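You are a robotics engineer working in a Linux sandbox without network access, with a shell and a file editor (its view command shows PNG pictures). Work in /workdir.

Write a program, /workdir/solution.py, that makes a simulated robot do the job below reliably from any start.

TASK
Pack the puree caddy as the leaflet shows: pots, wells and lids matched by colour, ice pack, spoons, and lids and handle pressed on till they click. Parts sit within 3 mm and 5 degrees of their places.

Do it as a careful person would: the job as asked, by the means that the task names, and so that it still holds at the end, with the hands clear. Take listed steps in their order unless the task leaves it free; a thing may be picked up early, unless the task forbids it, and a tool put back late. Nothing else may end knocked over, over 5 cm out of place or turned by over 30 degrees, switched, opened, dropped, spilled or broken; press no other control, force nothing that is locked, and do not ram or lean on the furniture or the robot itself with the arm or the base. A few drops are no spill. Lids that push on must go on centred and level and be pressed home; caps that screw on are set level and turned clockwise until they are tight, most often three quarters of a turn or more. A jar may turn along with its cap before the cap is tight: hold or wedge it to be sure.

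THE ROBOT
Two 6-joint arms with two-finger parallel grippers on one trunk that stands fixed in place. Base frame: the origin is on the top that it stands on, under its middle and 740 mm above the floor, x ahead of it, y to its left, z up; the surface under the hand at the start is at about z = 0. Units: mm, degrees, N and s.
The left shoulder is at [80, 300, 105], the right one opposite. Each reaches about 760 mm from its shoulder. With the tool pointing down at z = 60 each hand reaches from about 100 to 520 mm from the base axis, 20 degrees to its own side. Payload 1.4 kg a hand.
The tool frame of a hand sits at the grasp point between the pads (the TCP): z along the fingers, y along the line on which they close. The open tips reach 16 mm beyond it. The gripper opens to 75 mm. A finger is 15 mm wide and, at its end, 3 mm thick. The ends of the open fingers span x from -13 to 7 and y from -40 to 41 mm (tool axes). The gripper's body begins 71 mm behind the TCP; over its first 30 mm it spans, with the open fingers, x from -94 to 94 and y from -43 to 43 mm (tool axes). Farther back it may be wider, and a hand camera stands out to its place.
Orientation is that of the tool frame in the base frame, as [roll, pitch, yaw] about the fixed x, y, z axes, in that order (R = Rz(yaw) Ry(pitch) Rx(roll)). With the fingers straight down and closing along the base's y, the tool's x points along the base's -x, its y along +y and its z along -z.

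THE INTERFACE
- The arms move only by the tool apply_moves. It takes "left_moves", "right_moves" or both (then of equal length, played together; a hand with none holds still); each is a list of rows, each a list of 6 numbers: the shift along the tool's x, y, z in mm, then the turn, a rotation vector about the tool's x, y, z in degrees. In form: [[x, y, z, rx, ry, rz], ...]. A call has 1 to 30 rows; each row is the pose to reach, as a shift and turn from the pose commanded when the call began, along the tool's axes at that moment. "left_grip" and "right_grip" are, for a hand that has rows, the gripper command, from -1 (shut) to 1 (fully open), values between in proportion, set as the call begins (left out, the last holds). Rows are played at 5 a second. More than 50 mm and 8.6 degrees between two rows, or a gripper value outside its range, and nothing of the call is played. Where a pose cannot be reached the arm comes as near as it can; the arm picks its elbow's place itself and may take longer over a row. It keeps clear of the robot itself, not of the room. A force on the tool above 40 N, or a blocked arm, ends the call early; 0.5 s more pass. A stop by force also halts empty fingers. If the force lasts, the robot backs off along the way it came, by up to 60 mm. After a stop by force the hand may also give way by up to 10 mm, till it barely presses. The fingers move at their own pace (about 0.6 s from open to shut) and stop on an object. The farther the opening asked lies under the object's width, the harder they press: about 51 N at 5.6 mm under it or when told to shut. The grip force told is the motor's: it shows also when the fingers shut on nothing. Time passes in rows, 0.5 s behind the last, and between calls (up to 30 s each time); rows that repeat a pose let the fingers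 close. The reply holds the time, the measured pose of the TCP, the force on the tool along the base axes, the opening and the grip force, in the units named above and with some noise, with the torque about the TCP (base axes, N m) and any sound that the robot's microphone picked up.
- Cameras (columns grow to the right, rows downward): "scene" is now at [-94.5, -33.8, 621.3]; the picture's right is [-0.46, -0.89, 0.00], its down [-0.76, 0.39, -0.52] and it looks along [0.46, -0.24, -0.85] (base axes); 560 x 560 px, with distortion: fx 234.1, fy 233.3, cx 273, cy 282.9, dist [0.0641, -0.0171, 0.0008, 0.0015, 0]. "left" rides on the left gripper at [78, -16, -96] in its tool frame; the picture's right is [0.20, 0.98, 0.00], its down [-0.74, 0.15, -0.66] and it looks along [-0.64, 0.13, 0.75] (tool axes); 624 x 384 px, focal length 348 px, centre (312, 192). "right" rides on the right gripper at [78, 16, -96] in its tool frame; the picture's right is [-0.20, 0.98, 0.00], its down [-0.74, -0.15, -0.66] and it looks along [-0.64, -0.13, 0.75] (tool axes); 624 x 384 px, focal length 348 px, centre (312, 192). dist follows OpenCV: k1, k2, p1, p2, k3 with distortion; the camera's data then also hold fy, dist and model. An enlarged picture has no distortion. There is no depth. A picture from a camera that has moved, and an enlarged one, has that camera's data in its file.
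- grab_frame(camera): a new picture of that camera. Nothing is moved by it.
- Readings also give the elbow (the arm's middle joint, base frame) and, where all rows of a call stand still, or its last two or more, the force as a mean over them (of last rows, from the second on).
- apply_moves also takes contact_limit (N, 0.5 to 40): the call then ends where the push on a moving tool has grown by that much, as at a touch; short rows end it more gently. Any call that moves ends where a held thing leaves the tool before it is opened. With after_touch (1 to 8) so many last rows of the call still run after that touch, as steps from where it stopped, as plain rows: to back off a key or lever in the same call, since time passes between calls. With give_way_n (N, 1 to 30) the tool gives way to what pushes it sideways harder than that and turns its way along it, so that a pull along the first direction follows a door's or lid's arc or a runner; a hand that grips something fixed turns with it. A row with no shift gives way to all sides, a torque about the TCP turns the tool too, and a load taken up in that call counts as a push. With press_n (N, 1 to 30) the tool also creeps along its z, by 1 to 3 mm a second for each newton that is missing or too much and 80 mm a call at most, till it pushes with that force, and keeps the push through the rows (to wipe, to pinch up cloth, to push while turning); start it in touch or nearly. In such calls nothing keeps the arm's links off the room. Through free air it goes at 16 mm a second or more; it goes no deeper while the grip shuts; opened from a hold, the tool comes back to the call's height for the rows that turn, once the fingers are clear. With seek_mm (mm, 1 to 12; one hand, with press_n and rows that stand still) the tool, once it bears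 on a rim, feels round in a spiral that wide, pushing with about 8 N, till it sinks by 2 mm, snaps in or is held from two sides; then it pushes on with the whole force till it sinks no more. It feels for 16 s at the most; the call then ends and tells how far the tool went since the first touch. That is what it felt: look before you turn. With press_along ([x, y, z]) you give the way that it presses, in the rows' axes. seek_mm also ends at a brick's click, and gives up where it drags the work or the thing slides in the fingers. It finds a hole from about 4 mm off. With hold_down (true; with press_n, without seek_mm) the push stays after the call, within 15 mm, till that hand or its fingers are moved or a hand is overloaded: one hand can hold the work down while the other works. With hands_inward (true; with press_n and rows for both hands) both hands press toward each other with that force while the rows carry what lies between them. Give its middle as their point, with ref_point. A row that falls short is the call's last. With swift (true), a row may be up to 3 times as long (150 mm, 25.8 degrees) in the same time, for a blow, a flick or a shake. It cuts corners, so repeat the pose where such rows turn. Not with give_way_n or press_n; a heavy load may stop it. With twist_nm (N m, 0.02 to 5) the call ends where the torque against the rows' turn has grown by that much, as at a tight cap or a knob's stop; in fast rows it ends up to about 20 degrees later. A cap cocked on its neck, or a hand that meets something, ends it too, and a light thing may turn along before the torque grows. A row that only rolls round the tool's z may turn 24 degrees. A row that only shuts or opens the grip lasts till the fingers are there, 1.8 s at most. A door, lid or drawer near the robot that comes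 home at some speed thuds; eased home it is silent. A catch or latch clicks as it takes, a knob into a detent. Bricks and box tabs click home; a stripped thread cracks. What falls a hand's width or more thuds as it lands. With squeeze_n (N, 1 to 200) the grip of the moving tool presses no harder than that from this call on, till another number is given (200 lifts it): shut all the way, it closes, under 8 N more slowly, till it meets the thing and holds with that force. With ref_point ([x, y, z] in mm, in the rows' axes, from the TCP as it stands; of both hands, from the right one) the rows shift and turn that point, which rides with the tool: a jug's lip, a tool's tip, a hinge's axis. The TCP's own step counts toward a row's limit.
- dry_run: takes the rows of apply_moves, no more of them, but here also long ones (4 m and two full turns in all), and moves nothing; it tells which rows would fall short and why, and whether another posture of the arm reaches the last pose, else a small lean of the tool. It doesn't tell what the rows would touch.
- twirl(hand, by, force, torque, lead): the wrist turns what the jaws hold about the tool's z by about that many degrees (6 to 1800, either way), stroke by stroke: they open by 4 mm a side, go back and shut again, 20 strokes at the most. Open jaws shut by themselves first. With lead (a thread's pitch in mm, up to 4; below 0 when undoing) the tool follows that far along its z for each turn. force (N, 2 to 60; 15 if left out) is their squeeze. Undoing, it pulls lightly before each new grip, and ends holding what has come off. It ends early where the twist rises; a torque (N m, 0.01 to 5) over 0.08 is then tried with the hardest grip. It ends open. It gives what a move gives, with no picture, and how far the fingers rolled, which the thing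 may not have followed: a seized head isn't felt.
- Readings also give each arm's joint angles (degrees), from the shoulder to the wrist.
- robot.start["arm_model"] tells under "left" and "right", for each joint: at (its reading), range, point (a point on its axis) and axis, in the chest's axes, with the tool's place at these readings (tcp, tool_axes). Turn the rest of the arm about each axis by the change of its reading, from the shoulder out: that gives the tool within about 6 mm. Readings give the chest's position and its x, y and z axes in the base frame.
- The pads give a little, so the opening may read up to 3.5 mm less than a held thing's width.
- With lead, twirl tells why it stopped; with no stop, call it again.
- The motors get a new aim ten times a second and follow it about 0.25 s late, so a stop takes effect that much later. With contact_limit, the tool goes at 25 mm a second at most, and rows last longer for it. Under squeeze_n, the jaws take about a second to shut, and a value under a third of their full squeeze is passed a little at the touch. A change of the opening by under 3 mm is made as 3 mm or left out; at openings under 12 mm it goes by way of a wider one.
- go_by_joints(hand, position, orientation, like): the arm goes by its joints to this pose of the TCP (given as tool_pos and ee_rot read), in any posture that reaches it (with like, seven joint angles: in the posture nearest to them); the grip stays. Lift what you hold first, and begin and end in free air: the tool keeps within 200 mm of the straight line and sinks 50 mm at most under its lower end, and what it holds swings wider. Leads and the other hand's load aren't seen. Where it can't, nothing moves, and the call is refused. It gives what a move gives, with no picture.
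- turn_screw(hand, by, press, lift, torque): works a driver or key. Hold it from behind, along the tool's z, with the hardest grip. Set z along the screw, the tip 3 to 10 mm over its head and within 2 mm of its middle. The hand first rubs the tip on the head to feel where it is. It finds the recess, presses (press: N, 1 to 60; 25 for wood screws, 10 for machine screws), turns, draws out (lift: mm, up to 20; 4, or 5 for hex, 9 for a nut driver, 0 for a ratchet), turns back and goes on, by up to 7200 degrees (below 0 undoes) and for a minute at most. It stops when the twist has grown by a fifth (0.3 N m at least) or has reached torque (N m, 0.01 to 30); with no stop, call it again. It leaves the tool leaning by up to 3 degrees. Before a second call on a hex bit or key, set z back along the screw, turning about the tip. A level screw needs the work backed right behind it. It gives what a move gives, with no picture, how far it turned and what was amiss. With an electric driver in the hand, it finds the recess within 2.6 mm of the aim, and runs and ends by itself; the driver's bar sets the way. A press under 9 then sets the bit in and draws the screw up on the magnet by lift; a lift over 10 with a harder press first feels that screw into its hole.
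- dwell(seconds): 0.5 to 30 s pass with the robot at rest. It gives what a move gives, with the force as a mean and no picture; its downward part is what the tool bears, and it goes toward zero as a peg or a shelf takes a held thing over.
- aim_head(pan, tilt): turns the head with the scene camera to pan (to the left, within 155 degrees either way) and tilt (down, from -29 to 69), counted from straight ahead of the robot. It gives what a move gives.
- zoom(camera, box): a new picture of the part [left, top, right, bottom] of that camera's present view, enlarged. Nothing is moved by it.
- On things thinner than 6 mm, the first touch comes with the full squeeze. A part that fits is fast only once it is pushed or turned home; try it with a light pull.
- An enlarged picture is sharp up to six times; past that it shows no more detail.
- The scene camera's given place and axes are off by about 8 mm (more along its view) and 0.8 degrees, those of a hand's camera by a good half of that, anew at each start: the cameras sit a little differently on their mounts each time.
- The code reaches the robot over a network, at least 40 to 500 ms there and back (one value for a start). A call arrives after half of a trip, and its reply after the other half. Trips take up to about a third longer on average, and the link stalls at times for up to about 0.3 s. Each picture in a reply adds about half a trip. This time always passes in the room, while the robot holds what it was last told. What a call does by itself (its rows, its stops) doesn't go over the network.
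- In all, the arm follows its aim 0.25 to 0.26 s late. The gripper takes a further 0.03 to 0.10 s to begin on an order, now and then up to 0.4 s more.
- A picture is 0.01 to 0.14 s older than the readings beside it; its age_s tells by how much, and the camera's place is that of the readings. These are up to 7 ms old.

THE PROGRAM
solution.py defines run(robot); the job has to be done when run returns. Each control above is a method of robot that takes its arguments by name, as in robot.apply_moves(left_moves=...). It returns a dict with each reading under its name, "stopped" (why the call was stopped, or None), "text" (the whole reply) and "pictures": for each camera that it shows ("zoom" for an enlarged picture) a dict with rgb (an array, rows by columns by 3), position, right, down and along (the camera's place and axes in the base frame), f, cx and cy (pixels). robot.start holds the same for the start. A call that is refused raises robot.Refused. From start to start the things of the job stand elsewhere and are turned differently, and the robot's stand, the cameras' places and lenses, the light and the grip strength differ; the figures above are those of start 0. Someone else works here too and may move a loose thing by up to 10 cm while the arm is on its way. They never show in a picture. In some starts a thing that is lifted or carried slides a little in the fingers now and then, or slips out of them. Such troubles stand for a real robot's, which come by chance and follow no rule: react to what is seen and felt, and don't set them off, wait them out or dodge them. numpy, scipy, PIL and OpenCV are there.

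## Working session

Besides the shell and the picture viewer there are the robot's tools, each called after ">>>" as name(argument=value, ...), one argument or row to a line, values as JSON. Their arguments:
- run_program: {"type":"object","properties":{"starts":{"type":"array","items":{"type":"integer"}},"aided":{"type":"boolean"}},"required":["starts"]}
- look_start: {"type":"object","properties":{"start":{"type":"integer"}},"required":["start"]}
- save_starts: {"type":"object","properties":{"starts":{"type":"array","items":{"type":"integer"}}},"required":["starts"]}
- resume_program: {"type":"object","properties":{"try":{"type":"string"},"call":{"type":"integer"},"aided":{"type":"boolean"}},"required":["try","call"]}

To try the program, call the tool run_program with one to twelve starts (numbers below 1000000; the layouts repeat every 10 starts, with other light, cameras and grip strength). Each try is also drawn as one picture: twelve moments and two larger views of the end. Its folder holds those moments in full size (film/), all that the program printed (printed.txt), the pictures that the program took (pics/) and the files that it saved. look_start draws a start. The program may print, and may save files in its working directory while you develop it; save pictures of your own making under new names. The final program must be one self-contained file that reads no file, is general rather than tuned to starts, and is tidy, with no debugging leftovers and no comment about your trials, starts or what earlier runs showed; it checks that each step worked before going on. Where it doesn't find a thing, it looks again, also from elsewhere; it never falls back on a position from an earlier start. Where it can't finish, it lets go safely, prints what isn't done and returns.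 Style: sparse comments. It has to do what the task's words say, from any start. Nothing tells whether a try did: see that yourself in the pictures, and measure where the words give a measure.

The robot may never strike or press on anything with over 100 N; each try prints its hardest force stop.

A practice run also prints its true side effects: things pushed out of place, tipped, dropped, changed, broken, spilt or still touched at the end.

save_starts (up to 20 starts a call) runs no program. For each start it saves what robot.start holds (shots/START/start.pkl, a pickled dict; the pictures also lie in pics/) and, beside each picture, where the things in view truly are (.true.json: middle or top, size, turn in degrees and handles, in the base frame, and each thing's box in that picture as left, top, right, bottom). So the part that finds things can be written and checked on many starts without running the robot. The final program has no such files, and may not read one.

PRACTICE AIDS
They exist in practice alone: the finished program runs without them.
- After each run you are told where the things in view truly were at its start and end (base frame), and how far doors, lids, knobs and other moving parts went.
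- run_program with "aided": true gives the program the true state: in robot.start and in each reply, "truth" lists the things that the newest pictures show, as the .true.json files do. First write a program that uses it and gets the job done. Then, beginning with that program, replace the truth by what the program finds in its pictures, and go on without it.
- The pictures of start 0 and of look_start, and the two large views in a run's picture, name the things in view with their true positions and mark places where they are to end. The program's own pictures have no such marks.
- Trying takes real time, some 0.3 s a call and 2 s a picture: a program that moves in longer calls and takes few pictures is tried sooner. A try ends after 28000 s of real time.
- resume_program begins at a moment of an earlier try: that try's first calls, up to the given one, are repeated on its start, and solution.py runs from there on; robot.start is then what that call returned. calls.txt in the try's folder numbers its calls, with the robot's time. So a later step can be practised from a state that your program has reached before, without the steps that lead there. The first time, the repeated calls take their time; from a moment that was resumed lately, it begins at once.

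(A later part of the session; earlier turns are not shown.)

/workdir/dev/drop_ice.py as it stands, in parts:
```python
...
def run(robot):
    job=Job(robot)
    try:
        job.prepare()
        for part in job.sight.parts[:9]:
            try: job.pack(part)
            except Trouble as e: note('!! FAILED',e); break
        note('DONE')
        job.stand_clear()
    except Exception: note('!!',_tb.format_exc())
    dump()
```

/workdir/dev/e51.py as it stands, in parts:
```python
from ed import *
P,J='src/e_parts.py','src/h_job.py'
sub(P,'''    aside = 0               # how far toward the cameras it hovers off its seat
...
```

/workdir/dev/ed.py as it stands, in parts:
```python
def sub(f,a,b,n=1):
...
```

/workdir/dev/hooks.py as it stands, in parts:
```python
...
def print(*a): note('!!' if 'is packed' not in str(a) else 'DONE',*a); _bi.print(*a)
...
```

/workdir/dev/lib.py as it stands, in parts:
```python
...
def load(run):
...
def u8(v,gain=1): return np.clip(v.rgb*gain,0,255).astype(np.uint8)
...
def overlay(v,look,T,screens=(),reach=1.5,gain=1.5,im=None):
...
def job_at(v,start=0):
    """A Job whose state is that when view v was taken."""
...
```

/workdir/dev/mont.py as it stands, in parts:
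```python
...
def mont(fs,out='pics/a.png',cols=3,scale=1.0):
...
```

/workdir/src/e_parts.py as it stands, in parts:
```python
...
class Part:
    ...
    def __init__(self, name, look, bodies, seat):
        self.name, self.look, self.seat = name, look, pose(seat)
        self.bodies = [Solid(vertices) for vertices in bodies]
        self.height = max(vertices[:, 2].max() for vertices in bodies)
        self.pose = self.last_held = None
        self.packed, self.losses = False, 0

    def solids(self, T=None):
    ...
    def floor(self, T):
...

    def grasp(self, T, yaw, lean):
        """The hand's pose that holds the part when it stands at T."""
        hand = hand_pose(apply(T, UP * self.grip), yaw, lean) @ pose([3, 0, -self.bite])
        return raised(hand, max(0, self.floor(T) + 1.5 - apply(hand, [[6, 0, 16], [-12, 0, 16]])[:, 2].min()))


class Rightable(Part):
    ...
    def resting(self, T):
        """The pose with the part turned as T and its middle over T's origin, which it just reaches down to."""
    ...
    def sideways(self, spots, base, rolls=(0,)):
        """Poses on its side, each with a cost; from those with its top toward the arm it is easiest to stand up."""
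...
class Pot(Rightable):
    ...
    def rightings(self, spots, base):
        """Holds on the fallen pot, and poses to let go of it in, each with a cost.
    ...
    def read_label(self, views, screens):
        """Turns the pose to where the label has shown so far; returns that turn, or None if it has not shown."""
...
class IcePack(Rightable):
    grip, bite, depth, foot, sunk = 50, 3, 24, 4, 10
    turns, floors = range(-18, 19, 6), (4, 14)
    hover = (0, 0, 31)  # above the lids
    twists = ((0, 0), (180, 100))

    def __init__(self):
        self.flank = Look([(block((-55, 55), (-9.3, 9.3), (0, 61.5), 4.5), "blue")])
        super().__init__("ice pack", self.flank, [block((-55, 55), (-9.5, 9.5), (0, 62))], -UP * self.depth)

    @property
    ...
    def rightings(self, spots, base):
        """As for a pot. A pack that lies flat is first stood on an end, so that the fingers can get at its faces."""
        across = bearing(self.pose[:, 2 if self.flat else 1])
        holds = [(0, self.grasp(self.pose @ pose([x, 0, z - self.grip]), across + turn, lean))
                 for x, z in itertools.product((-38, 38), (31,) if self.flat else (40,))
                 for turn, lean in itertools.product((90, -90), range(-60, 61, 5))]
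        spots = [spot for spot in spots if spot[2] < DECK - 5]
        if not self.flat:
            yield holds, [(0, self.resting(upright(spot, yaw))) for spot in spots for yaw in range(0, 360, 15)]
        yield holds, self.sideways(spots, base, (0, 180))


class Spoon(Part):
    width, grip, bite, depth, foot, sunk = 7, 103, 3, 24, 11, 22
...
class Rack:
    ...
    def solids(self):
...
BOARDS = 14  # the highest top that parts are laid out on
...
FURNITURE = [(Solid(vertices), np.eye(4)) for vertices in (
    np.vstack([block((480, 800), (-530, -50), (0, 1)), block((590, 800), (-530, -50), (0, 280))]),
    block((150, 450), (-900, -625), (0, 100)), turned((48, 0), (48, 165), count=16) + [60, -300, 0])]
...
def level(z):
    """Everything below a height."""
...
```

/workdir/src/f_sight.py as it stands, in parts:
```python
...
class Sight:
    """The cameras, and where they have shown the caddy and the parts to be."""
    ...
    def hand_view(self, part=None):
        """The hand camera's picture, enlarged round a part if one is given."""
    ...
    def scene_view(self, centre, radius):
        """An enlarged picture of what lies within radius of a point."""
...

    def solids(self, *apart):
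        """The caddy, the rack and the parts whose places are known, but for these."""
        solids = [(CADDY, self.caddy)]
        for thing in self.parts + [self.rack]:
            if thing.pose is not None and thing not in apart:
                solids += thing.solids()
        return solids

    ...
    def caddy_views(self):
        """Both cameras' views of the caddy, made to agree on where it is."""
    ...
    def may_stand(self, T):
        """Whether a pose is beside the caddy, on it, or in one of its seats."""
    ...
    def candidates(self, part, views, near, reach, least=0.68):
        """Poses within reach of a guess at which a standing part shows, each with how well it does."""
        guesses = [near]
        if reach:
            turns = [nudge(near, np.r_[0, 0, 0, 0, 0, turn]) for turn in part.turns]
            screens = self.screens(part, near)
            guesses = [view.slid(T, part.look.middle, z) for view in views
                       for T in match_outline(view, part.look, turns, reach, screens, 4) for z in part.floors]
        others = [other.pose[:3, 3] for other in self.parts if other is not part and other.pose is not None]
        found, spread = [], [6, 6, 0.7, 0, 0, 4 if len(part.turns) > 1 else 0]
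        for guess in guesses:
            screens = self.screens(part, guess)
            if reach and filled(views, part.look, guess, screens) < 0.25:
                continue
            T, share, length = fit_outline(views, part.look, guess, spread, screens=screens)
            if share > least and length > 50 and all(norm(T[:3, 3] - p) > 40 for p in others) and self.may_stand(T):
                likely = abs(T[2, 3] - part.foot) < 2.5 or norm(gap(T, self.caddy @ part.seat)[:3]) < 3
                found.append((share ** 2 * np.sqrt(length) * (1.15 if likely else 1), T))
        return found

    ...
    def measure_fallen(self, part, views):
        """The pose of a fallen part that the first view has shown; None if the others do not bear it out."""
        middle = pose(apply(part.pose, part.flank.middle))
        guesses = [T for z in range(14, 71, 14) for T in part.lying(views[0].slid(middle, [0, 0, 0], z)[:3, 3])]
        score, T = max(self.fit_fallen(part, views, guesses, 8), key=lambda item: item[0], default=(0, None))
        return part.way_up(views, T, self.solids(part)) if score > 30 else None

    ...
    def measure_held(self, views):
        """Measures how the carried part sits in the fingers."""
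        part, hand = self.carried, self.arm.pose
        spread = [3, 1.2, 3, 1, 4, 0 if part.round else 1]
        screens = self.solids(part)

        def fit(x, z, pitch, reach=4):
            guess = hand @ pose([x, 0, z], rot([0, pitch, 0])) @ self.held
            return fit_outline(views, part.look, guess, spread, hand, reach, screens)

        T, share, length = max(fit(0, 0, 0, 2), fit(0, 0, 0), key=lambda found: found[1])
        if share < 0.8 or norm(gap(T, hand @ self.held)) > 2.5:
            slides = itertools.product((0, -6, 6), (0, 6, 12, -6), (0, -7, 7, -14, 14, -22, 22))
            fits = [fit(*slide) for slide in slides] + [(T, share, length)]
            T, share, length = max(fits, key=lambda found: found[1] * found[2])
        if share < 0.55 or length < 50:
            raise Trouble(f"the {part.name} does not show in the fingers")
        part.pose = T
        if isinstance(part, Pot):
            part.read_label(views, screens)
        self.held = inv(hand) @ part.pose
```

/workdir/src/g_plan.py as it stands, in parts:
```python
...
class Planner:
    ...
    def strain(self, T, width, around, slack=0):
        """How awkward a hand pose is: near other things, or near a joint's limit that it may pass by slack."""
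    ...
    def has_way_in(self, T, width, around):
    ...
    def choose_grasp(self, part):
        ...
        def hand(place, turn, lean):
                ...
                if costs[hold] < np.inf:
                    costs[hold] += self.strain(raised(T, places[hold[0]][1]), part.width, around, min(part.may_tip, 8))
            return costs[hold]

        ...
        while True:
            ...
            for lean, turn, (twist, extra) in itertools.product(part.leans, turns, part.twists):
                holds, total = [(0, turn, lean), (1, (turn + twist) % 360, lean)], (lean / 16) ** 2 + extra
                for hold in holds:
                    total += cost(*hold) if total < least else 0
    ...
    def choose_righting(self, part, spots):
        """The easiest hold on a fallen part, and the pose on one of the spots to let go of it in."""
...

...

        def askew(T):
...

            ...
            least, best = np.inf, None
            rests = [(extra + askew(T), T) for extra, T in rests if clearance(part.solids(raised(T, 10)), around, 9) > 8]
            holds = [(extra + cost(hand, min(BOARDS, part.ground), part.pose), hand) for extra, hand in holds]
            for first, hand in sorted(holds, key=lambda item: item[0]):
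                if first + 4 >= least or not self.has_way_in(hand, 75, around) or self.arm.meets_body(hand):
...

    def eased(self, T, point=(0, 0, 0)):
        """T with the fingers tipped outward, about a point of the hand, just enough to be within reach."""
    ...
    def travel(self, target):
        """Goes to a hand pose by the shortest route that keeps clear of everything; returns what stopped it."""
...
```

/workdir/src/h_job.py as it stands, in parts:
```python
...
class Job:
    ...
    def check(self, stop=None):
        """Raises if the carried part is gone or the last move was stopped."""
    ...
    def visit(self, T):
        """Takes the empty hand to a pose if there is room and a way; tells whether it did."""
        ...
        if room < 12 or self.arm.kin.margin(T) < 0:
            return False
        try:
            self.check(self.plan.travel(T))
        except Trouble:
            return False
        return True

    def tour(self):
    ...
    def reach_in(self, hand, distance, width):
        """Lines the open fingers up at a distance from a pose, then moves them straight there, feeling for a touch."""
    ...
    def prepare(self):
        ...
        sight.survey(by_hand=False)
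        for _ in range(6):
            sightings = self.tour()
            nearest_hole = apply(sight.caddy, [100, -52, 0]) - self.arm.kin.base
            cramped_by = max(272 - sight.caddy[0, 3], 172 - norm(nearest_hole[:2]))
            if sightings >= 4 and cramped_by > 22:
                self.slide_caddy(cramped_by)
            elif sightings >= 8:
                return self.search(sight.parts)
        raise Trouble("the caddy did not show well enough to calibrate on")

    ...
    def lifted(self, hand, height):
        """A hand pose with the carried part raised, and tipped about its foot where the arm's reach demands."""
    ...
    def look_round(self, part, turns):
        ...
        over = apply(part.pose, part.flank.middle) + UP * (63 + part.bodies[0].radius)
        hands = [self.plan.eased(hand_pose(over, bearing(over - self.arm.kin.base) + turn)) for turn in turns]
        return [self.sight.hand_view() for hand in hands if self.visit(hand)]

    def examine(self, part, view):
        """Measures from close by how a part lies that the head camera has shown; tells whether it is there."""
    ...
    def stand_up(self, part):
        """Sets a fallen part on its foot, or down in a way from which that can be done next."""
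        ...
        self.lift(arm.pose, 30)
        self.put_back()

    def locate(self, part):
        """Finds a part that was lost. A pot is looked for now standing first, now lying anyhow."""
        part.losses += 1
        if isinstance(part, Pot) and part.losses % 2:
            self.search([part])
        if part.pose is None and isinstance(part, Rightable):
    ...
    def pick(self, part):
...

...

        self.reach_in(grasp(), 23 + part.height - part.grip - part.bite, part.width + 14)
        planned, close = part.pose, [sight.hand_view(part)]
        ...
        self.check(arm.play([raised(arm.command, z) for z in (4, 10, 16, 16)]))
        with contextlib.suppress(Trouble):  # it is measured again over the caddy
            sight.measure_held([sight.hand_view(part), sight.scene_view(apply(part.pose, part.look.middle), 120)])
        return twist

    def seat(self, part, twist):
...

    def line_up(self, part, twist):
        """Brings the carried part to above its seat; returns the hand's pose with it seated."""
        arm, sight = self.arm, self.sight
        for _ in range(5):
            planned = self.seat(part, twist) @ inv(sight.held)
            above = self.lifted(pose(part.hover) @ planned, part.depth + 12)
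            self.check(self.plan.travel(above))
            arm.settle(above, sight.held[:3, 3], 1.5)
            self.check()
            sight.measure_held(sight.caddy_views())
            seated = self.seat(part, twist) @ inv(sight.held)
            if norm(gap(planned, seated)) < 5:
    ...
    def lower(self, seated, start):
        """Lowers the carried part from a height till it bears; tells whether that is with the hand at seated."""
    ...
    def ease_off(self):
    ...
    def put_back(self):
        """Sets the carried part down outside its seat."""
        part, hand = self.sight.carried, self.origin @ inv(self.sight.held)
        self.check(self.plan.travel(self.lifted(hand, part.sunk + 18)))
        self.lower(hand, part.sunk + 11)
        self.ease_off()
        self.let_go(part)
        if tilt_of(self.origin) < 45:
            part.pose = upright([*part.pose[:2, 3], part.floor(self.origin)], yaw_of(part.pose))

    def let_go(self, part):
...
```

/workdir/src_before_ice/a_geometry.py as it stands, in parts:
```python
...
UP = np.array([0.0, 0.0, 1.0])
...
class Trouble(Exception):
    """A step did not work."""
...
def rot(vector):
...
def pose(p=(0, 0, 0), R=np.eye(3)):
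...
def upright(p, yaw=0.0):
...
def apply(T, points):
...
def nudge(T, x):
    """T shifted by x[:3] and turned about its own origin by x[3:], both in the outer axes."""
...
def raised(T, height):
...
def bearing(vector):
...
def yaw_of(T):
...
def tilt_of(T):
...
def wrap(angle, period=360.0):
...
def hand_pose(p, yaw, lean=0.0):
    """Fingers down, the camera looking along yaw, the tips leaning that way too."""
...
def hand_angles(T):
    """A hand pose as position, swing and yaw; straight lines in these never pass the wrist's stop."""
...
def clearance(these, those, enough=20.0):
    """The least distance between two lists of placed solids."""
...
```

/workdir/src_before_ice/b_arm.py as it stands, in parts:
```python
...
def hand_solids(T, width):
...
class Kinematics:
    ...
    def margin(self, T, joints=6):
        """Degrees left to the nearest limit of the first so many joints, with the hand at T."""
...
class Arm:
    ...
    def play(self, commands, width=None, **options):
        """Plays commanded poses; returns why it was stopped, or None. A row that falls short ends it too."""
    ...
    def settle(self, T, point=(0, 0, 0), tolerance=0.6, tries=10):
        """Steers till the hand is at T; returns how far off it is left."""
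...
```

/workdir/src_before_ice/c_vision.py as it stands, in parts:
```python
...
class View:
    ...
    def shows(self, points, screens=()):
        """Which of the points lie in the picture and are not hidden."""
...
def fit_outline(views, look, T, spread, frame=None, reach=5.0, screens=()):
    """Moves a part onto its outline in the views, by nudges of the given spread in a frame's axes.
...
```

```bash
cd /workdir/dev; cat > t_7.py <<'E'
from lib import *
vs=load('049_start7')
k=[i for i,v in enumerate(vs) if 165<v.t<176]; print([(i,vs[i].tag,int(vs[i].t),vs[i].size[0]) for i in k])
ims=[]
for i in k:
    v=vs[i]; j=job_at(v,7); s=j.sight; p=j.P['carrot pot']; T=v.hand@v.held
    ims.append(overlay(v,p.look,T,s.solids(p),4,1.0))
    print(i,hand_angles(v.hand),T[:3,3],fit_outline([v],p.look,T,[3,1.2,3,1,4,0],v.hand,4,s.solids(p))[1:],v.white)
mont(ims,cols=2)
E
python3 t_7.py; sed -n 1,104p ../src/c_vision.py
```

```text
[(50, 'pick', 167, np.int64(624)), (51, 'pick', 167, np.int64(560)), (52, 'caddy_views', 174, np.int64(624)), (53, 'track_caddy', 174, np.int64(560))]
50 [310.39   9.08  71.94   0.06 -15.08  95.41] [310.3   14.27  27.65] (np.float64(1.0), np.float64(100.0)) [156.84 155.46 128.42]
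51 [310.39   9.08  71.94   0.06 -15.08  95.41] [310.3   14.27  27.65] (np.float64(0.0), np.float64(0.0)) [138.02 138.45 114.09]
52 [ 357.06 -195.83   85.27    0.35  -14.24  113.05] [ 354.87 -191.14   41.51] (np.float64(0.28846153846153844), np.float64(30.0)) [156.84 155.46 128.42]
53 [ 357.06 -195.83   85.27    0.35  -14.24  113.05] [ 354.87 -191.14   41.51] (np.float64(0.0), np.float64(0.0)) [138.02 138.45 114.09]
# ---------------------------------------------------------------- pictures

# Hue, its spread and the saturation range, as seen against the caddy's deck.
TINTS = {
    "orange": (29, 8, 0.8, 2), "carrot": (29, 8, 0.78, 2), "carrot wall": (23, 7, 0.4, 2),
    "yellow": (45, 7, 0.62, 2), "banana": (44, 7, 0.5, 2), "banana wall": (43, 5.5, 0.3, 2),
    "green": (88, 24, 0.35, 2), "pea": (74, 13, 0.55, 2), "pea wall": (71, 16, 0.2, 2),
    "purple": (280, 40, 0.25, 2), "plum": (326, 25, 0.5, 2), "plum wall": (342, 32, 0.05, 2),
    "blue": (208, 35, 0.2, 2), "red": (8, 13, 0.7, 2), "grey": (0, 1e3, -1, 0.3),
}


class View:
    """A picture and the pose of its camera."""

    def __init__(self, picture, fix=np.eye(4), mount=np.eye(4)):
        self.rgb = picture["rgb"].astype(np.float32)
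        axes = np.array([picture["right"], picture["down"], picture["along"]]).T
        self.given = pose(picture["position"], Rotation.from_matrix(axes).as_matrix())
        self.T = fix @ self.given @ mount
        self.f, self.centre = picture["f"], np.array([picture["cx"], picture["cy"]])
        self.size = np.array(self.rgb.shape[1::-1])
        self.white, self.screens, self.trust = np.ones(3), [], 1.0

    def scale(self, points):
        """Pixels to the millimetre."""
        return self.f / np.maximum((points - self.T[:3, 3]) @ self.T[:3, 2], 20)

    def project(self, points, T=None):
        T = self.T if T is None else T
        c = (np.asarray(points) - T[:3, 3]) @ T[:3, :3]
        return self.f * c[..., :2] / np.maximum(c[..., 2:], 1.0) + self.centre

    def on_plane(self, pixel, z):
        ray = self.T[:3, :3] @ np.r_[(pixel - self.centre) / self.f, 1]
        return self.T[:3, 3] + ray * (z - self.T[2, 3]) / min(ray[2], -1e-3)

    def slid(self, T, point, z):
        """T moved to the height z along the line of sight to one of its points."""
        ray = apply(T, point) - self.T[:3, 3]
        return pose(ray * (z - T[2, 3]) / min(ray[2], -1)) @ T

    def sample(self, pixels):
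        """Colours at a grid of pixels; NaN outside the picture."""
        uv = (pixels - 0.5).astype(np.float32)
        return cv2.remap(self.rgb, uv[..., 0], uv[..., 1], cv2.INTER_LINEAR, borderValue=(np.nan,) * 3)

    def shows(self, points, screens=()):
        """Which of the points lie in the picture and are not hidden."""
        pixels = self.project(points)
        shown = ((pixels > 4) & (pixels < self.size - 4)).all(1) & ((points - self.T[:3, 3]) @ self.T[:3, 2] > 20)
        eye = self.T[:3, 3]
        screens = [*screens, *self.screens]
        if screens and shown.any():
            rays = (points[shown] - eye) / norm(points[shown] - eye, axis=1, keepdims=True)
            middles = np.array([T[:3] @ solid.middle for solid, T in screens]) - eye
            misses = (middles ** 2).sum(1) - ((middles @ rays.T).max(1).clip(0)) ** 2
            for (solid, T), miss in zip(screens, misses):
                if miss < (solid.radius + 2) ** 2:
                    R, origin = T[:3, :3], T[:3, 3]
                    shown[shown] = ~solid.hides((points[shown] - origin) @ R, (eye - origin) @ R, 1.0)
        return shown

    def colours(self, points, T=None):
        return self.sample(self.project(points, T))

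    def likeness(self, colours, tint):
        """How much colours of this picture look like a tint, from 0 to 1."""
        balanced = np.nan_to_num(colours / self.white).astype(np.float32)
        hue, saturation, value = cv2.split(cv2.cvtColor(balanced, cv2.COLOR_RGB2HSV))
        if tint == "dark":
            return np.clip(1.1 - value, 0, 1)
        wanted, spread, low, high = TINTS[tint]
        burnt = (colours[..., 0] > 245) & (hue < 90)  # overexposed red reads too yellow
        hue = np.where(burnt, np.clip(wanted, hue * min(1, 200 / self.white[0]), hue), hue)
        within = np.clip(np.minimum(saturation - low, high - saturation) / 0.3 + 0.5, 0, 1)
        return np.exp(-(wrap(hue - wanted) / spread) ** 2) * within * np.clip(value / 0.06 - 0.5, 0, 1)


class Look:
    """How a thing shows: convex pieces, each with a tint, as their "union", their "overlap" or "each" alone."""

    def __init__(self, pieces, mode="union"):
        self.pieces, self.mode = pieces, mode
        self.middle = np.vstack([vertices for vertices, _ in pieces]).mean(0)

    def outline(self, view, T, spacing=2.0):
        """Per piece: points of the part on the outline, the outward normals in the picture, the tint."""
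        eye, rims = apply(inv(T), view.T[:3, 3]), []
        for vertices, _ in self.pieces:
            uv = view.project(apply(T, vertices))
            corners = vertices[cv2.convexHull(uv.astype(np.float32), returnPoints=False)[:, 0]] - eye
            rims.append((corners, np.cross(np.roll(corners, -1, 0), corners)))
        for k, (corners, planes) in enumerate(rims):
            following = np.roll(corners, -1, 0)
            length = 2 * norm(planes, axis=1) / norm(corners + following, axis=1) + 1e-9
            ends = np.r_[0, np.cumsum(length)]
            s = np.linspace(0, ends[-1], max(int(ends[-1] / spacing), 8), endpoint=False)
            i = np.searchsorted(ends, s, "right") - 1
            points = corners[i] + (following[i] - corners[i]) * ((s - ends[i]) / length[i])[:, None]
            keep = np.ones(len(s), bool)
            for _, other in rims[:k] + rims[k + 1:] if self.mode != "each" else ():
                outside = (points @ other.T / (norm(other, axis=1) + 1e-9)).max(1)
                keep &= outside > 0.5 if self.mode == "union" else outside < 0
```

View /workdir/pics/a.png

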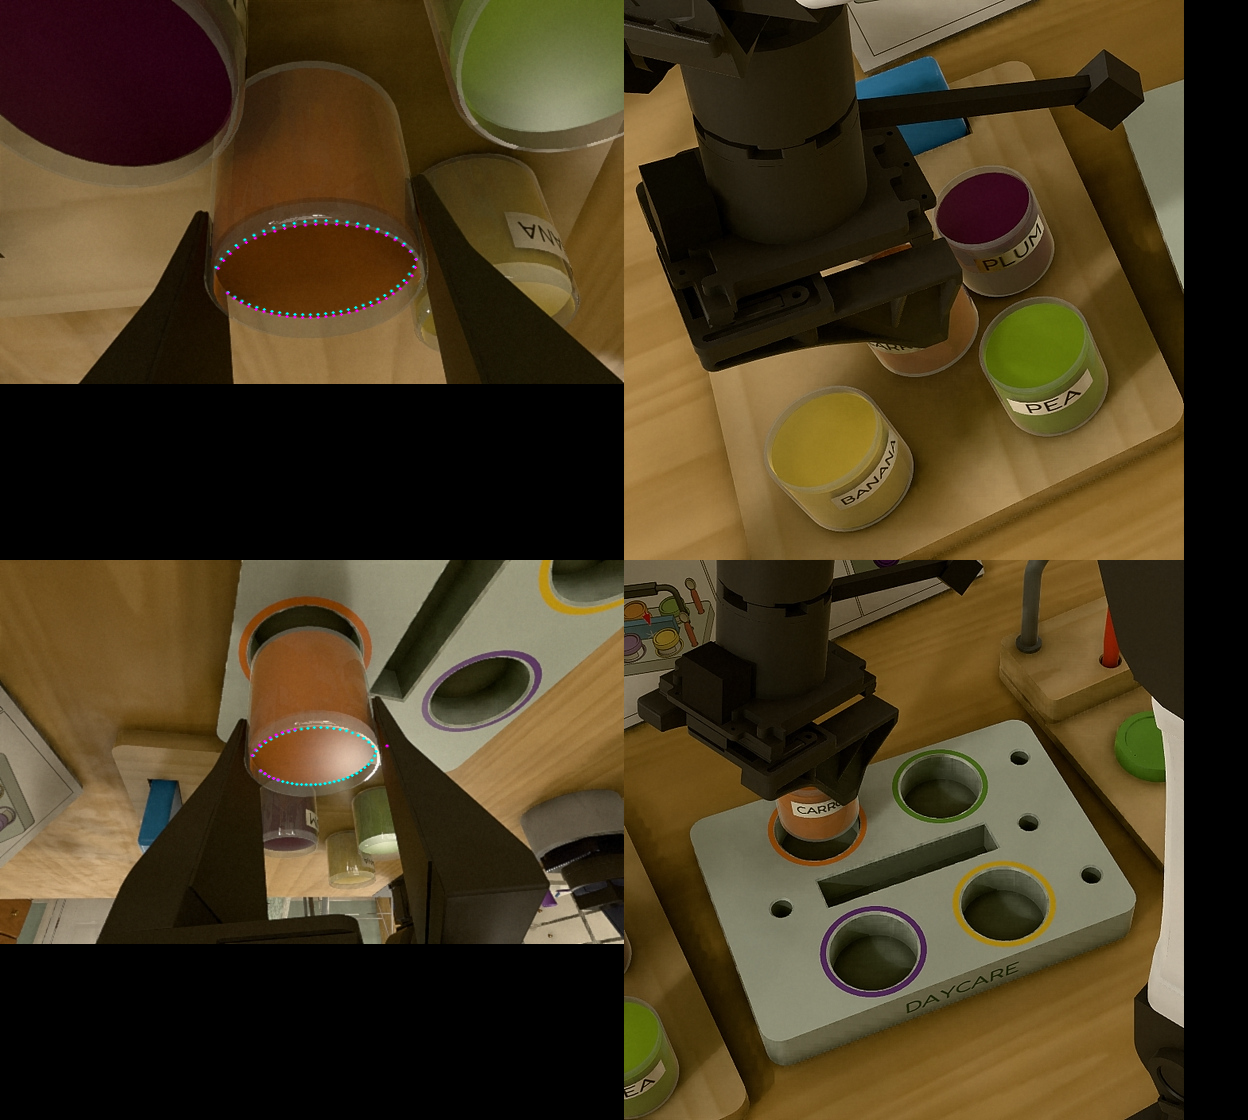

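```bash
cd /workdir/dev; cat > t_30.py <<'E'
from lib import *
vs=load('049_start30')
k=[i for i,v in enumerate(vs) if 525<v.t<548]; print([(i,vs[i].tag,int(vs[i].t),vs[i].size[0]) for i in k])
ims=[u8(vs[k[4]],1.2)]+[u8(vs[i],1.1) for i in k if vs[i].size[0]!=560]
import glob
f=sorted(glob.glob('/workdir/runs/049_start30/film/*'));print(f[-4:])
ims+=[cv2.resize(cv2.imread(x)[...,::-1],(624,468)) for x in f[-4:-2]]
mont(ims,cols=2)
vs=load('049_start6'); v=[x for x in vs if x.t<602 and x.tag=='recover'][0]
j=job_at(v,6); s=j.sight; p=j.P['ice pack']; p.sunk=0; print(p.pose,p.flat,p.ground)
around=s.solids(p)+FURNITURE
for holds,rests in p.rightings([np.array(x) for x in ([338,72,14],[247,-18,14],[332,-24,14],[254,78,14])],j.arm.kin.base):
    for e,T in holds:
        c=j.plan.strain(T,p.width+14,around+level(min(BOARDS,p.ground)))
        if c<np.inf: print(hand_angles(T).round(),round(c,1),round(clearance(hand_solids(T, 0)[4:], level(BOARDS) + p.solids(p.pose), 5),1),j.plan.has_way_in(T,75,around))
E
python3 t_30.py
```

```text
[(127, 'spot_fallen', 526, np.int64(560)), (128, 'spot_fallen', 526, np.int64(560)), (129, 'spot_fallen', 526, np.int64(560)), (130, 'spot_fallen', 526, np.int64(560)), (131, 'spot_fallen', 526, np.int64(560)), (132, 'spot_fallen', 526, np.int64(560)), (133, 'look_round', 540, np.int64(624)), (134, 'look_round', 543, np.int64(624)), (135, 'look_round', 547, np.int64(624))]
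['/workdir/runs/049_start30/film/08_304s.png', '/workdir/runs/049_start30/film/09_397s.png', '/workdir/runs/049_start30/film/10_507s.png', '/workdir/runs/049_start30/film/11_618s.png']Traceback (most recent call last):
  File "/workdir/dev/t_30.py", line 9, in <module>
    vs=load('049_start6'); v=[x for x in vs if x.t<602 and x.tag=='recover'][0]
                             ~~~~~~~~~~~~~~~~~~~~~~~~~~~~~~~~~~~~~~~~~~~~~~~^^^
IndexError: list index out of range
```

View /workdir/pics/a.png

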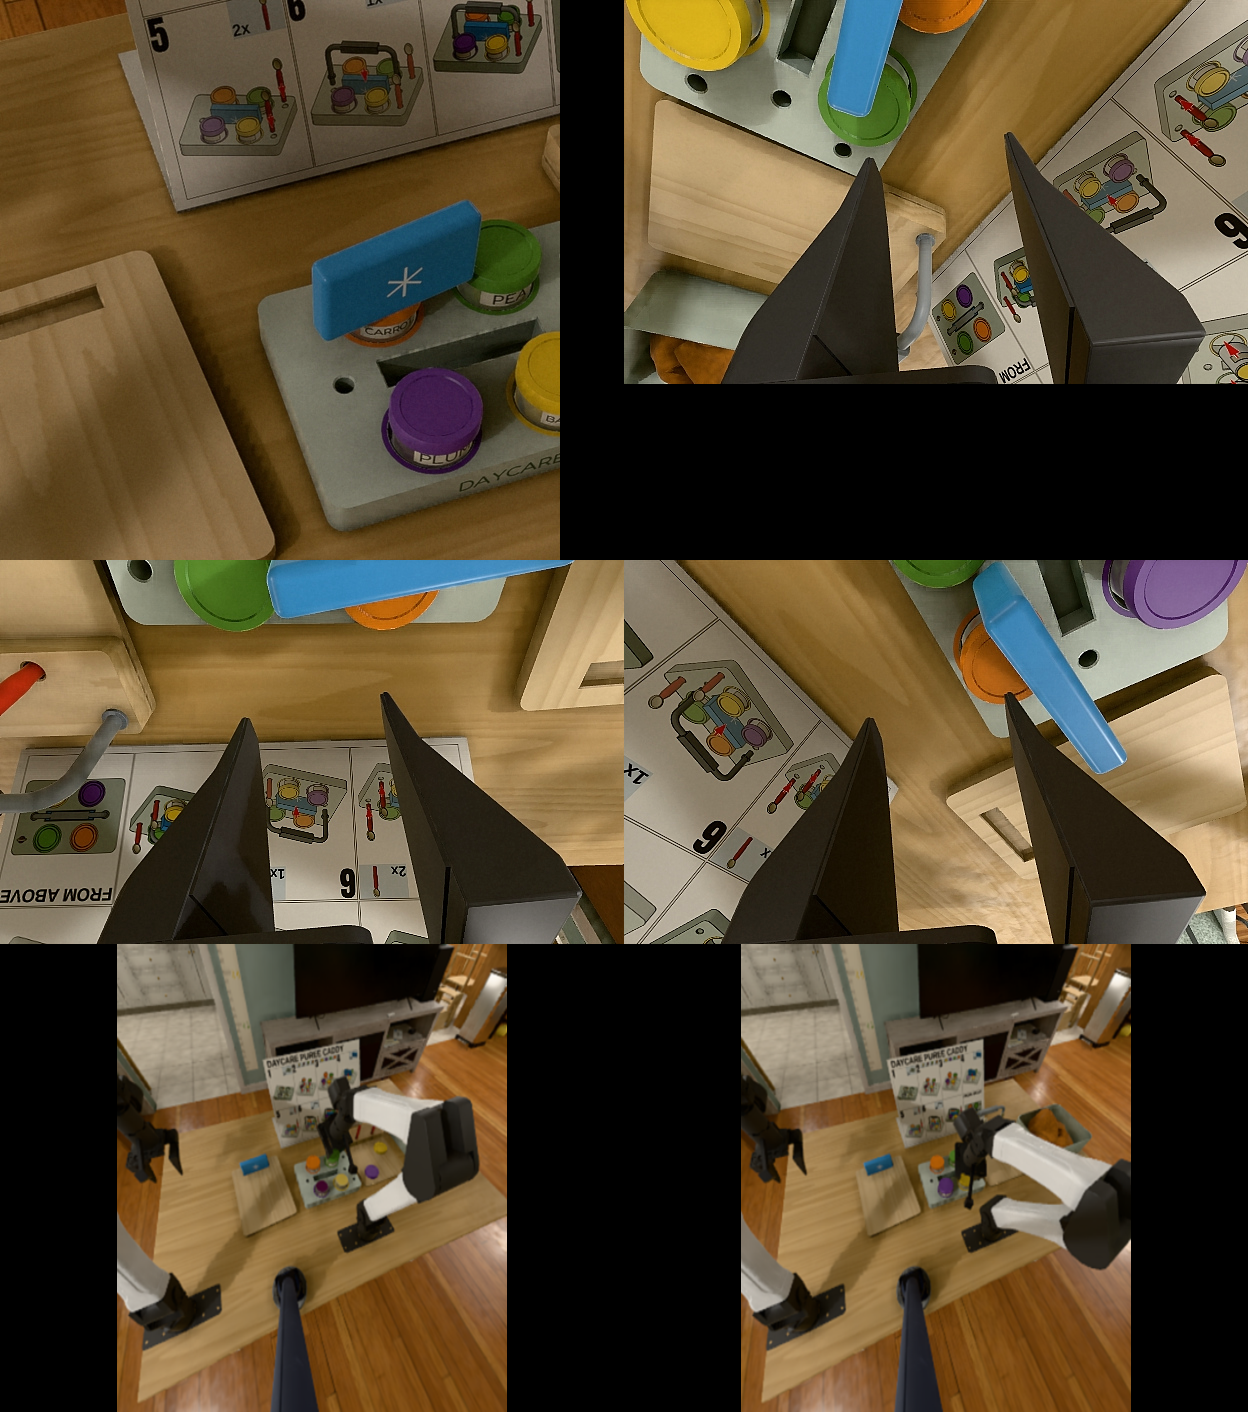

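```bash
cd /workdir/dev; cat > t_6.py <<'E'
from lib import *
vs=load('049_start6'); v=[x for x in vs if 587<x.t<617][0]
j=job_at(v,6); s=j.sight; p=j.P['ice pack']; p.sunk=0; print(p.pose,p.flat,p.ground)
around=s.solids(p)+FURNITURE
for holds,rests in p.rightings([np.array(x) for x in ([338,72,14],[247,-18,14],[332,-24,14],[254,78,14])],j.arm.kin.base):
    for e,T in holds:
        c=j.plan.strain(T,p.width+14,around+level(min(BOARDS,p.ground)))
        a=hand_angles(T)
        if abs(a[4]) in (0,10,20,30) or c<np.inf: print(a.round(),round(c,1),round(clearance(hand_solids(T,76),around),1),round(clearance(hand_solids(T,76),level(p.ground)),1),round(j.arm.kin.margin(T)),round(clearance(hand_solids(T, 0)[4:], level(BOARDS) + p.solids(p.pose), 5),1),j.plan.has_way_in(T,75,around))
E
python3 t_6.py | head -50
```

```text
[[ -0.16   0.02   0.99 370.87]
 [ -0.97   0.2   -0.16 -82.61]
 [ -0.2   -0.98  -0.02  21.87]
 [  0.     0.     0.     1.  ]] True -3.458992407908049
[407. -53.  32.   0.   5.  81.] 0.4 20.0 18.7 7 5 True
[407. -54.  32.   0.   0.  81.] 0.0 20.0 19.4 14 5 True
[407. -54.  32.  -0.  -5.  81.] 0.0 20.0 18.7 20 5 True
[407. -54.  31.  -0. -10.  81.] 0.0 20.0 18.1 26 5 True
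[407. -54.  31.  -0. -15.  81.] 0.0 20.0 17.5 32 5 True
[407. -54.  31.  -0. -20.  81.] 0.0 17.0 17.1 37 5 True
[407. -55.  30.  -0. -25.  81.] 3.1 6.7 16.8 43 5 True
[407. -55.  30.  -0. -30.  81.] 8.0 3.5 16.7 48 5 True
[407. -55.  30.  -0. -35.  81.] 8.0 3.5 16.6 54 5 True
[408. -48.  32.   0.  10. -99.] inf 2.3 18.1 -10 5 True
[408. -48.  32.   0.   0. -99.] inf 10.4 19.4 -13 5 True
[408. -47.  31.  -0. -10. -99.] inf 16.4 18.1 -16 5 True
[ 395. -127.   17.    0.    0.   81.] inf 0.0 4.2 25 5 True
[ 396. -122.   17.    0.   10.  -99.] inf 0.0 2.9 0 5 True
[ 396. -121.   17.    0.    0.  -99.] inf 0.0 4.2 -3 5 True
[ 396. -121.   16.   -0.  -10.  -99.] inf 0.0 2.9 -8 5 True
```

```bash
cd /workdir/dev; cat >> t_6.py <<'E'
print('---')
j.arm.meets_body=lambda T: False
sp=[np.array(x) for x in ([338,72,14],[247,-18,14],[332,-24,14],[254,78,14])]
try:
    hand,rest=j.plan.choose_righting(p,sp); print(hand_angles(hand),hand_angles(rest@inv(p.pose)@hand))
except Trouble as e: print(e)
for holds,rests in p.rightings(sp,j.arm.kin.base):
    hand=[T for e,T in holds if abs(hand_angles(T)[4]+25)<1 and hand_angles(T)[1]>-60 and hand_angles(T)[5]>0][0]
    hand=[T for e,T in holds if abs(hand_angles(T)[4]+20)<1 and hand_angles(T)[1]>-60 and hand_angles(T)[5]>0][0]
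    for e,T in rests[:36]:
        there=T@inv(p.pose)@hand
        print(round(e,1),hand_angles(there).round(),there[2,2].round(2),round(j.arm.kin.margin(there)),round(j.arm.kin.margin(raised(there,30))))
E
python3 t_6.py | sed -n '/---/,$p' | awk 'NR<3 || NR%2==0' | head -24; grep -n body ../runs/049_start6/notes.txt | head
```

```text
---
there is no room to stand the ice pack up
17.9 [338.  75.  34.   0.  82.  91.] -0.15 -90 -90
23.9 [337.  74.  34.   0.  82. 111.] -0.15 -90 -90
30.9 [337.  74.  34.   0.  82. 131.] -0.15 -90 -90
33.3 [336.  73.  34.   0.  82. 151.] -0.15 -90 -90
26.1 [336.  73.  34.   0.  82. 171.] -0.15 -2 -3
19.7 [ 335.   72.   34.    0.   82. -169.] -0.15 -44 -44
14.2 [ 336.   71.   34.    0.   82. -149.] -0.15 -55 -55
9.7 [ 336.   70.   34.    0.   82. -129.] -0.15 -60 -60
6.0 [ 337.   70.   34.    0.   82. -109.] -0.15 -59 -59
3.1 [338.  69.  34.   0.  82. -89.] -0.15 -51 -51
1.2 [339.  70.  34.   0.  82. -69.] -0.15 -27 -27
0.2 [339.  70.  34.   0.  82. -49.] -0.15 -21 -24
0.1 [340.  71.  34.   0.  82. -29.] -0.15 -90 -90
0.8 [340.  71.  34.   0.  82.  -9.] -0.15 -90 -90
2.4 [341.  72.  34.   0.  82.  11.] -0.15 -90 -90
5.0 [340.  73.  34.   0.  82.  31.] -0.15 -90 -90
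8.4 [340.  74.  34.   0.  82.  51.] -0.15 -90 -90
12.7 [339.  74.  34.   0.  82.  71.] -0.15 -90 -90
33: 293 !! body [223.,-252.4,51.7,-0.,-5.,21.1]
```

```bash
cd /workdir/dev; python3 t_6.py | sed -n '/---/,$p' | awk 'NR>2 && NR%2==1' | head -18
```

```text
17.9 [338.  69. 104.  -0. -98.  89.] 0.15 -4 4
23.9 [339.  70. 104.  -0. -98. 109.] 0.15 -19 -14
30.9 [340.  70. 104.  -0. -98. 129.] 0.15 -78 -75
33.3 [340.  71. 104.  -0. -98. 149.] 0.15 -29 -29
26.1 [341.  72. 104.  -0. -98. 169.] 0.15 -45 -45
19.7 [ 340.   73.  104.   -0.  -98. -171.] 0.15 -90 -90
14.2 [ 340.   73.  104.   -0.  -98. -151.] 0.15 -90 -90
9.7 [ 339.   74.  104.   -0.  -98. -131.] 0.15 -90 -90
6.0 [ 339.   74.  104.   -0.  -98. -111.] 0.15 -90 -90
3.1 [338.  75. 104.  -0. -98. -91.] 0.15 -90 -90
1.2 [337.  74. 104.  -0. -98. -71.] 0.15 -90 -90
0.2 [336.  74. 104.  -0. -98. -51.] 0.15 -35 -35
0.1 [336.  73. 104.  -0. -98. -31.] 0.15 -19 -19
0.8 [335.  72. 104.  -0. -98. -11.] 0.15 -38 -33
2.4 [336.  71. 104.  -0. -98.   9.] 0.15 -2 5
5.0 [336.  71. 104.  -0. -98.  29.] 0.15 0 8
8.4 [337.  70. 104.  -0. -98.  49.] 0.15 -2 7
12.7 [337.  70. 104.  -0. -98.  69.] 0.15 -2 6
```

```bash
cd /workdir/dev; PYTHONPATH=. python3 - <<'E'
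from ed import *
# ice pack: third tier, any height, may stand on a lid
sub('src/e_parts.py','''        yield holds, self.sideways(spots, base, (0, 180))
''','''        yield holds, self.sideways(spots, base, (0, 180))
        yield holds, [(0, self.resting(upright(spot, bearing(base - spot) + turn) @ pose(R=rot([roll, 0, 0]))))
                      for spot, turn, roll in itertools.product(spots, (0, 180), (90, -90))]
''')
sub('src/e_parts.py','''        """As for a pot. A pack that lies flat is first stood on an end, so that the fingers can get at its faces."""
''','''        """As for a pot: it is set upright, else on an end to get at its faces, else flat and in line with the arm."""
''')
sub('src/f_sight.py','for z in range(14, 71, 14) for T in part.lying','for z in range(14, 99, 14) for T in part.lying')
sub('src/f_sight.py','''            if share > least and length > 50 and all(norm(T[:3, 3] - p) > 40 for p in others) and self.may_stand(T):
''','''            mistaken = not isinstance(part, IcePack) and any(norm(T[:3, 3] - p) < 40 for p in others)
            if share > least and length > 50 and not mistaken and self.may_stand(T):
''')
sub('src/h_job.py','''        hands = [self.plan.eased(hand_pose(over, bearing(over - self.arm.kin.base) + turn)) for turn in turns]
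        return [self.sight.hand_view() for hand in hands if self.visit(hand)]
''','''        hands = [hand_pose(over, bearing(over - self.arm.kin.base) + turn) @ pose([25, 0, 0]) for turn in turns]
        return [self.sight.hand_view() for hand in hands if self.visit(self.plan.eased(hand))]
''')
# planner: line length, other holds after failures
sub('src/g_plan.py','''            rests = [(extra + askew(T), T) for extra, T in rests if clearance(part.solids(raised(T, 10)), around, 9) > 8]
''','''            rests = [(extra + askew(T), T) for extra, T in rests
                     if clearance(part.solids(raised(T, 10)), around, 9) > 8]
''')
sub('src/g_plan.py','''                holds, total = [(0, turn, lean), (1, (turn + twist) % 360, lean)], (lean / 16) ** 2 + extra
''','''                holds = [(0, turn, lean), (1, (turn + twist) % 360, lean)]
                total = (lean / 16) ** 2 + extra + part.reluctance(yaw_of(part.pose) + turn, lean)
''')
sub('src/e_parts.py','''        self.packed, self.losses = False, 0
''','''        self.packed, self.losses, self.holds = False, 0, []
''')
sub('src/e_parts.py','''    def grasp(self, T, yaw, lean):
        """The hand's pose that holds''','''    def reluctance(self, yaw, lean):
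        """A cost for holds like those tried before, so that a new try is not a repeat."""
        return sum(3 * np.exp(-(wrap(yaw - a) / 25) ** 2 - ((lean - b) / 12) ** 2) for a, b in self.holds)

    def grasp(self, T, yaw, lean):
        """The hand's pose that holds''')
sub('src/h_job.py','''        self.reach_in(grasp(), 23 + part.height''','''        part.holds.append(side)
        self.reach_in(grasp(), 23 + part.height''')
# measuring the held part from elsewhere
sub('src/f_sight.py','''        """Measures how the carried part sits in the fingers."""''','''        """Measures how the carried part sits in the fingers; tells whether it shows."""''')
sub('src/f_sight.py','''            raise Trouble(f"the {part.name} does not show in the fingers")
        part.pose = T
        if isinstance(part, Pot):
            part.read_label(views, screens)
        self.held = inv(hand) @ part.pose
''','''            return False
        part.pose = T
        if isinstance(part, Pot):
            part.read_label(views, screens)
        self.held = inv(hand) @ part.pose
        return True
''')
sub('src/h_job.py','''        with contextlib.suppress(Trouble):  # it is measured again over the caddy
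            sight.measure_held([sight.hand_view(part), sight.scene_view(apply(part.pose, part.look.middle), 120)])
        return twist
''','''        sight.measure_held(sight.close_views(part))
        return twist
''')
sub('src/f_sight.py','''    def solids(self, *apart):''','''    def close_views(self, part):
        return [self.hand_view(part), self.scene_view(apply(part.pose, part.look.middle), 120)]

    def solids(self, *apart):''')
sub('src/h_job.py','''    def line_up(self, part, twist):
        """Brings the carried part to above its seat; returns the hand's pose with it seated."""
        arm, sight = self.arm, self.sight
        for _ in range(5):
            planned = self.seat(part, twist) @ inv(sight.held)
            above = self.lifted(pose(part.hover) @ planned, part.depth + 12)
            self.check(self.plan.travel(above))
            arm.settle(above, sight.held[:3, 3], 1.5)
            self.check()
            sight.measure_held(sight.caddy_views())
''','''    def carry(self, hand):
        self.check(self.plan.travel(hand))
        self.arm.settle(hand, self.sight.held[:3, 3], 1.5)
        self.check()

    def look_aside(self, part, hand):
        """Measures the carried part with the hand turned away from a pose, where a glare may have hidden it."""
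        for turn in (30, -30, 60, -60):
            aside = self.lifted(nudge(hand, np.r_[0, 0, 0, UP * turn]), 35)
            if self.arm.kin.margin(aside) > 0:
                self.carry(aside)
                if self.sight.measure_held(self.sight.close_views(part)):
                    return
        raise Trouble(f"the {part.name} does not show in the fingers")

    def line_up(self, part, twist):
        """Brings the carried part to above its seat; returns the hand's pose with it seated."""
        arm, sight = self.arm, self.sight
        for _ in range(5):
            planned = self.seat(part, twist) @ inv(sight.held)
            above = self.lifted(pose(part.hover) @ planned, part.depth + 12)
            self.carry(above)
            if not sight.measure_held(sight.caddy_views()):
                self.look_aside(part, above)
                self.carry(above)
''')
# putting back: last resort
sub('src/h_job.py','''        """Sets the carried part down outside its seat."""
        part, hand = self.sight.carried, self.origin @ inv(self.sight.held)
        self.check(self.plan.travel(self.lifted(hand, part.sunk + 18)))
        self.lower(hand, part.sunk + 11)
        self.ease_off()
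        self.let_go(part)
        if tilt_of(self.origin) < 45:
            part.pose = upright([*part.pose[:2, 3], part.floor(self.origin)], yaw_of(part.pose))
''','''        """Sets the carried part down outside its seat; if there is no getting there, on whatever is below it."""
        arm, part, hand = self.arm, self.sight.carried, self.origin @ inv(self.sight.held)
        for _ in range(3):
            try:
                self.check(self.plan.travel(self.lifted(hand, part.sunk + 18)))
                self.lower(hand, part.sunk + 11)
                break
            except Trouble:
                if self.sight.carried is None:
                    raise
        else:
            arm.play([raised(arm.command, -z) for z in range(5, 250, 5)], contact_limit=15)
            self.let_go(part)
            part.pose = None
            return
        self.ease_off()
        self.let_go(part)
        if tilt_of(self.origin) < 45:
            part.pose = upright([*part.pose[:2, 3], part.floor(self.origin)], yaw_of(part.pose))
''')
sub('src/h_job.py','''            try:
                self.put_back()
            except Trouble:
                if self.sight.carried is not None:
                    self.arm.play([raised(self.arm.command, -z) for z in range(5, 250, 5)], contact_limit=15)
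                    self.let_go(self.sight.carried)
''','''            with contextlib.suppress(Trouble):
                self.put_back()
''')
E
cat > t_30.py <<'E'
from lib import *
import time
vs=load('049_start30')
for a,b in ((440,465),(440,489),(525,548)):
    k=[i for i,v in enumerate(vs) if a<v.t<b]
    v=vs[k[-1]]; j=job_at(v,0); s=j.sight; p=j.P['ice pack']; p.last_held=upright([0,0,0],-90); p.sunk=0
    w=[vs[i] for i in k if vs[i].size[0]==560][4]; w.screens=job_at(w,0).arm.solids()
    views=[w]+[vs[i] for i in k if vs[i].size[0]!=560][-3:]
    t=time.time(); T=s.measure_fallen(p,views)
    print(round(time.time()-t),T is not None and (apply(T,p.flank.middle),tilt_of(T),fit_outline(views,p.flank,T,[8,8,8,15,15,15],screens=s.solids(p))[1:]))
E
python3 t_30.py; awk 'length>120{print FILENAME": "FNR}' ../src/*.py
```

```text
12 (array([ 307.89, -206.  ,   92.58]), np.float64(0.8292877879363284), (np.float64(0.9697802197802198), np.float64(706.0)))
12 (array([ 305.06, -183.08,   91.57]), np.float64(0.6526380770824697), (np.float64(0.6365853658536585), np.float64(522.0)))
12 (array([ 308.98, -209.53,   91.93]), np.float64(0.5807149414204975), (np.float64(0.9973333333333333), np.float64(748.0)))
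```

```bash
cd /workdir/dev; PYTHONPATH=. python3 - <<'E'
from ed import *
sub('src/e_parts.py','turns, floors = range(-18, 19, 6), (4, 14)','turns, floors = range(-18, 19, 6), (4, 14, 61)')
sub('src/h_job.py','''        for _ in range(5):
            if part.pose is not None and part.fallen:
                self.examine(part, sight.scene_view(part.pose[:3, 3], 190))
            if part.pose is None:
                self.locate(part)
            if part.fallen:
                self.stand_up(part)
                continue
''','''        for _ in range(6):
            if part.pose is None:
                self.locate(part)
            if part.fallen:
                if self.examine(part, sight.scene_view(part.pose[:3, 3], 190)) and part.fallen:
                    self.stand_up(part)
                continue
''')
E
cat > blind.py <<'E'
_mh=Sight.measure_held
def _blind(s,views):
    if _sys._getframe(1).f_code.co_name=='line_up': return False
    return _mh(s,views)
Sight.measure_held=_blind
E
grep -n "measure_held" hooks.py; cd ..; sed -e 's/parts\[:9\]/parts/' dev/drop_ice.py > dev/drop_ice_all.py; dev/build.sh dev/drop_ice_all.py dev/blind.py
```

```text
38:_delta('measure_held',lambda s:s.held,lambda a,b:gap(np.eye(4),b@inv(a))); _delta('caddy_views',lambda s:s.caddy,lambda a,b:gap(a,b)[[0,1,5]])
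```

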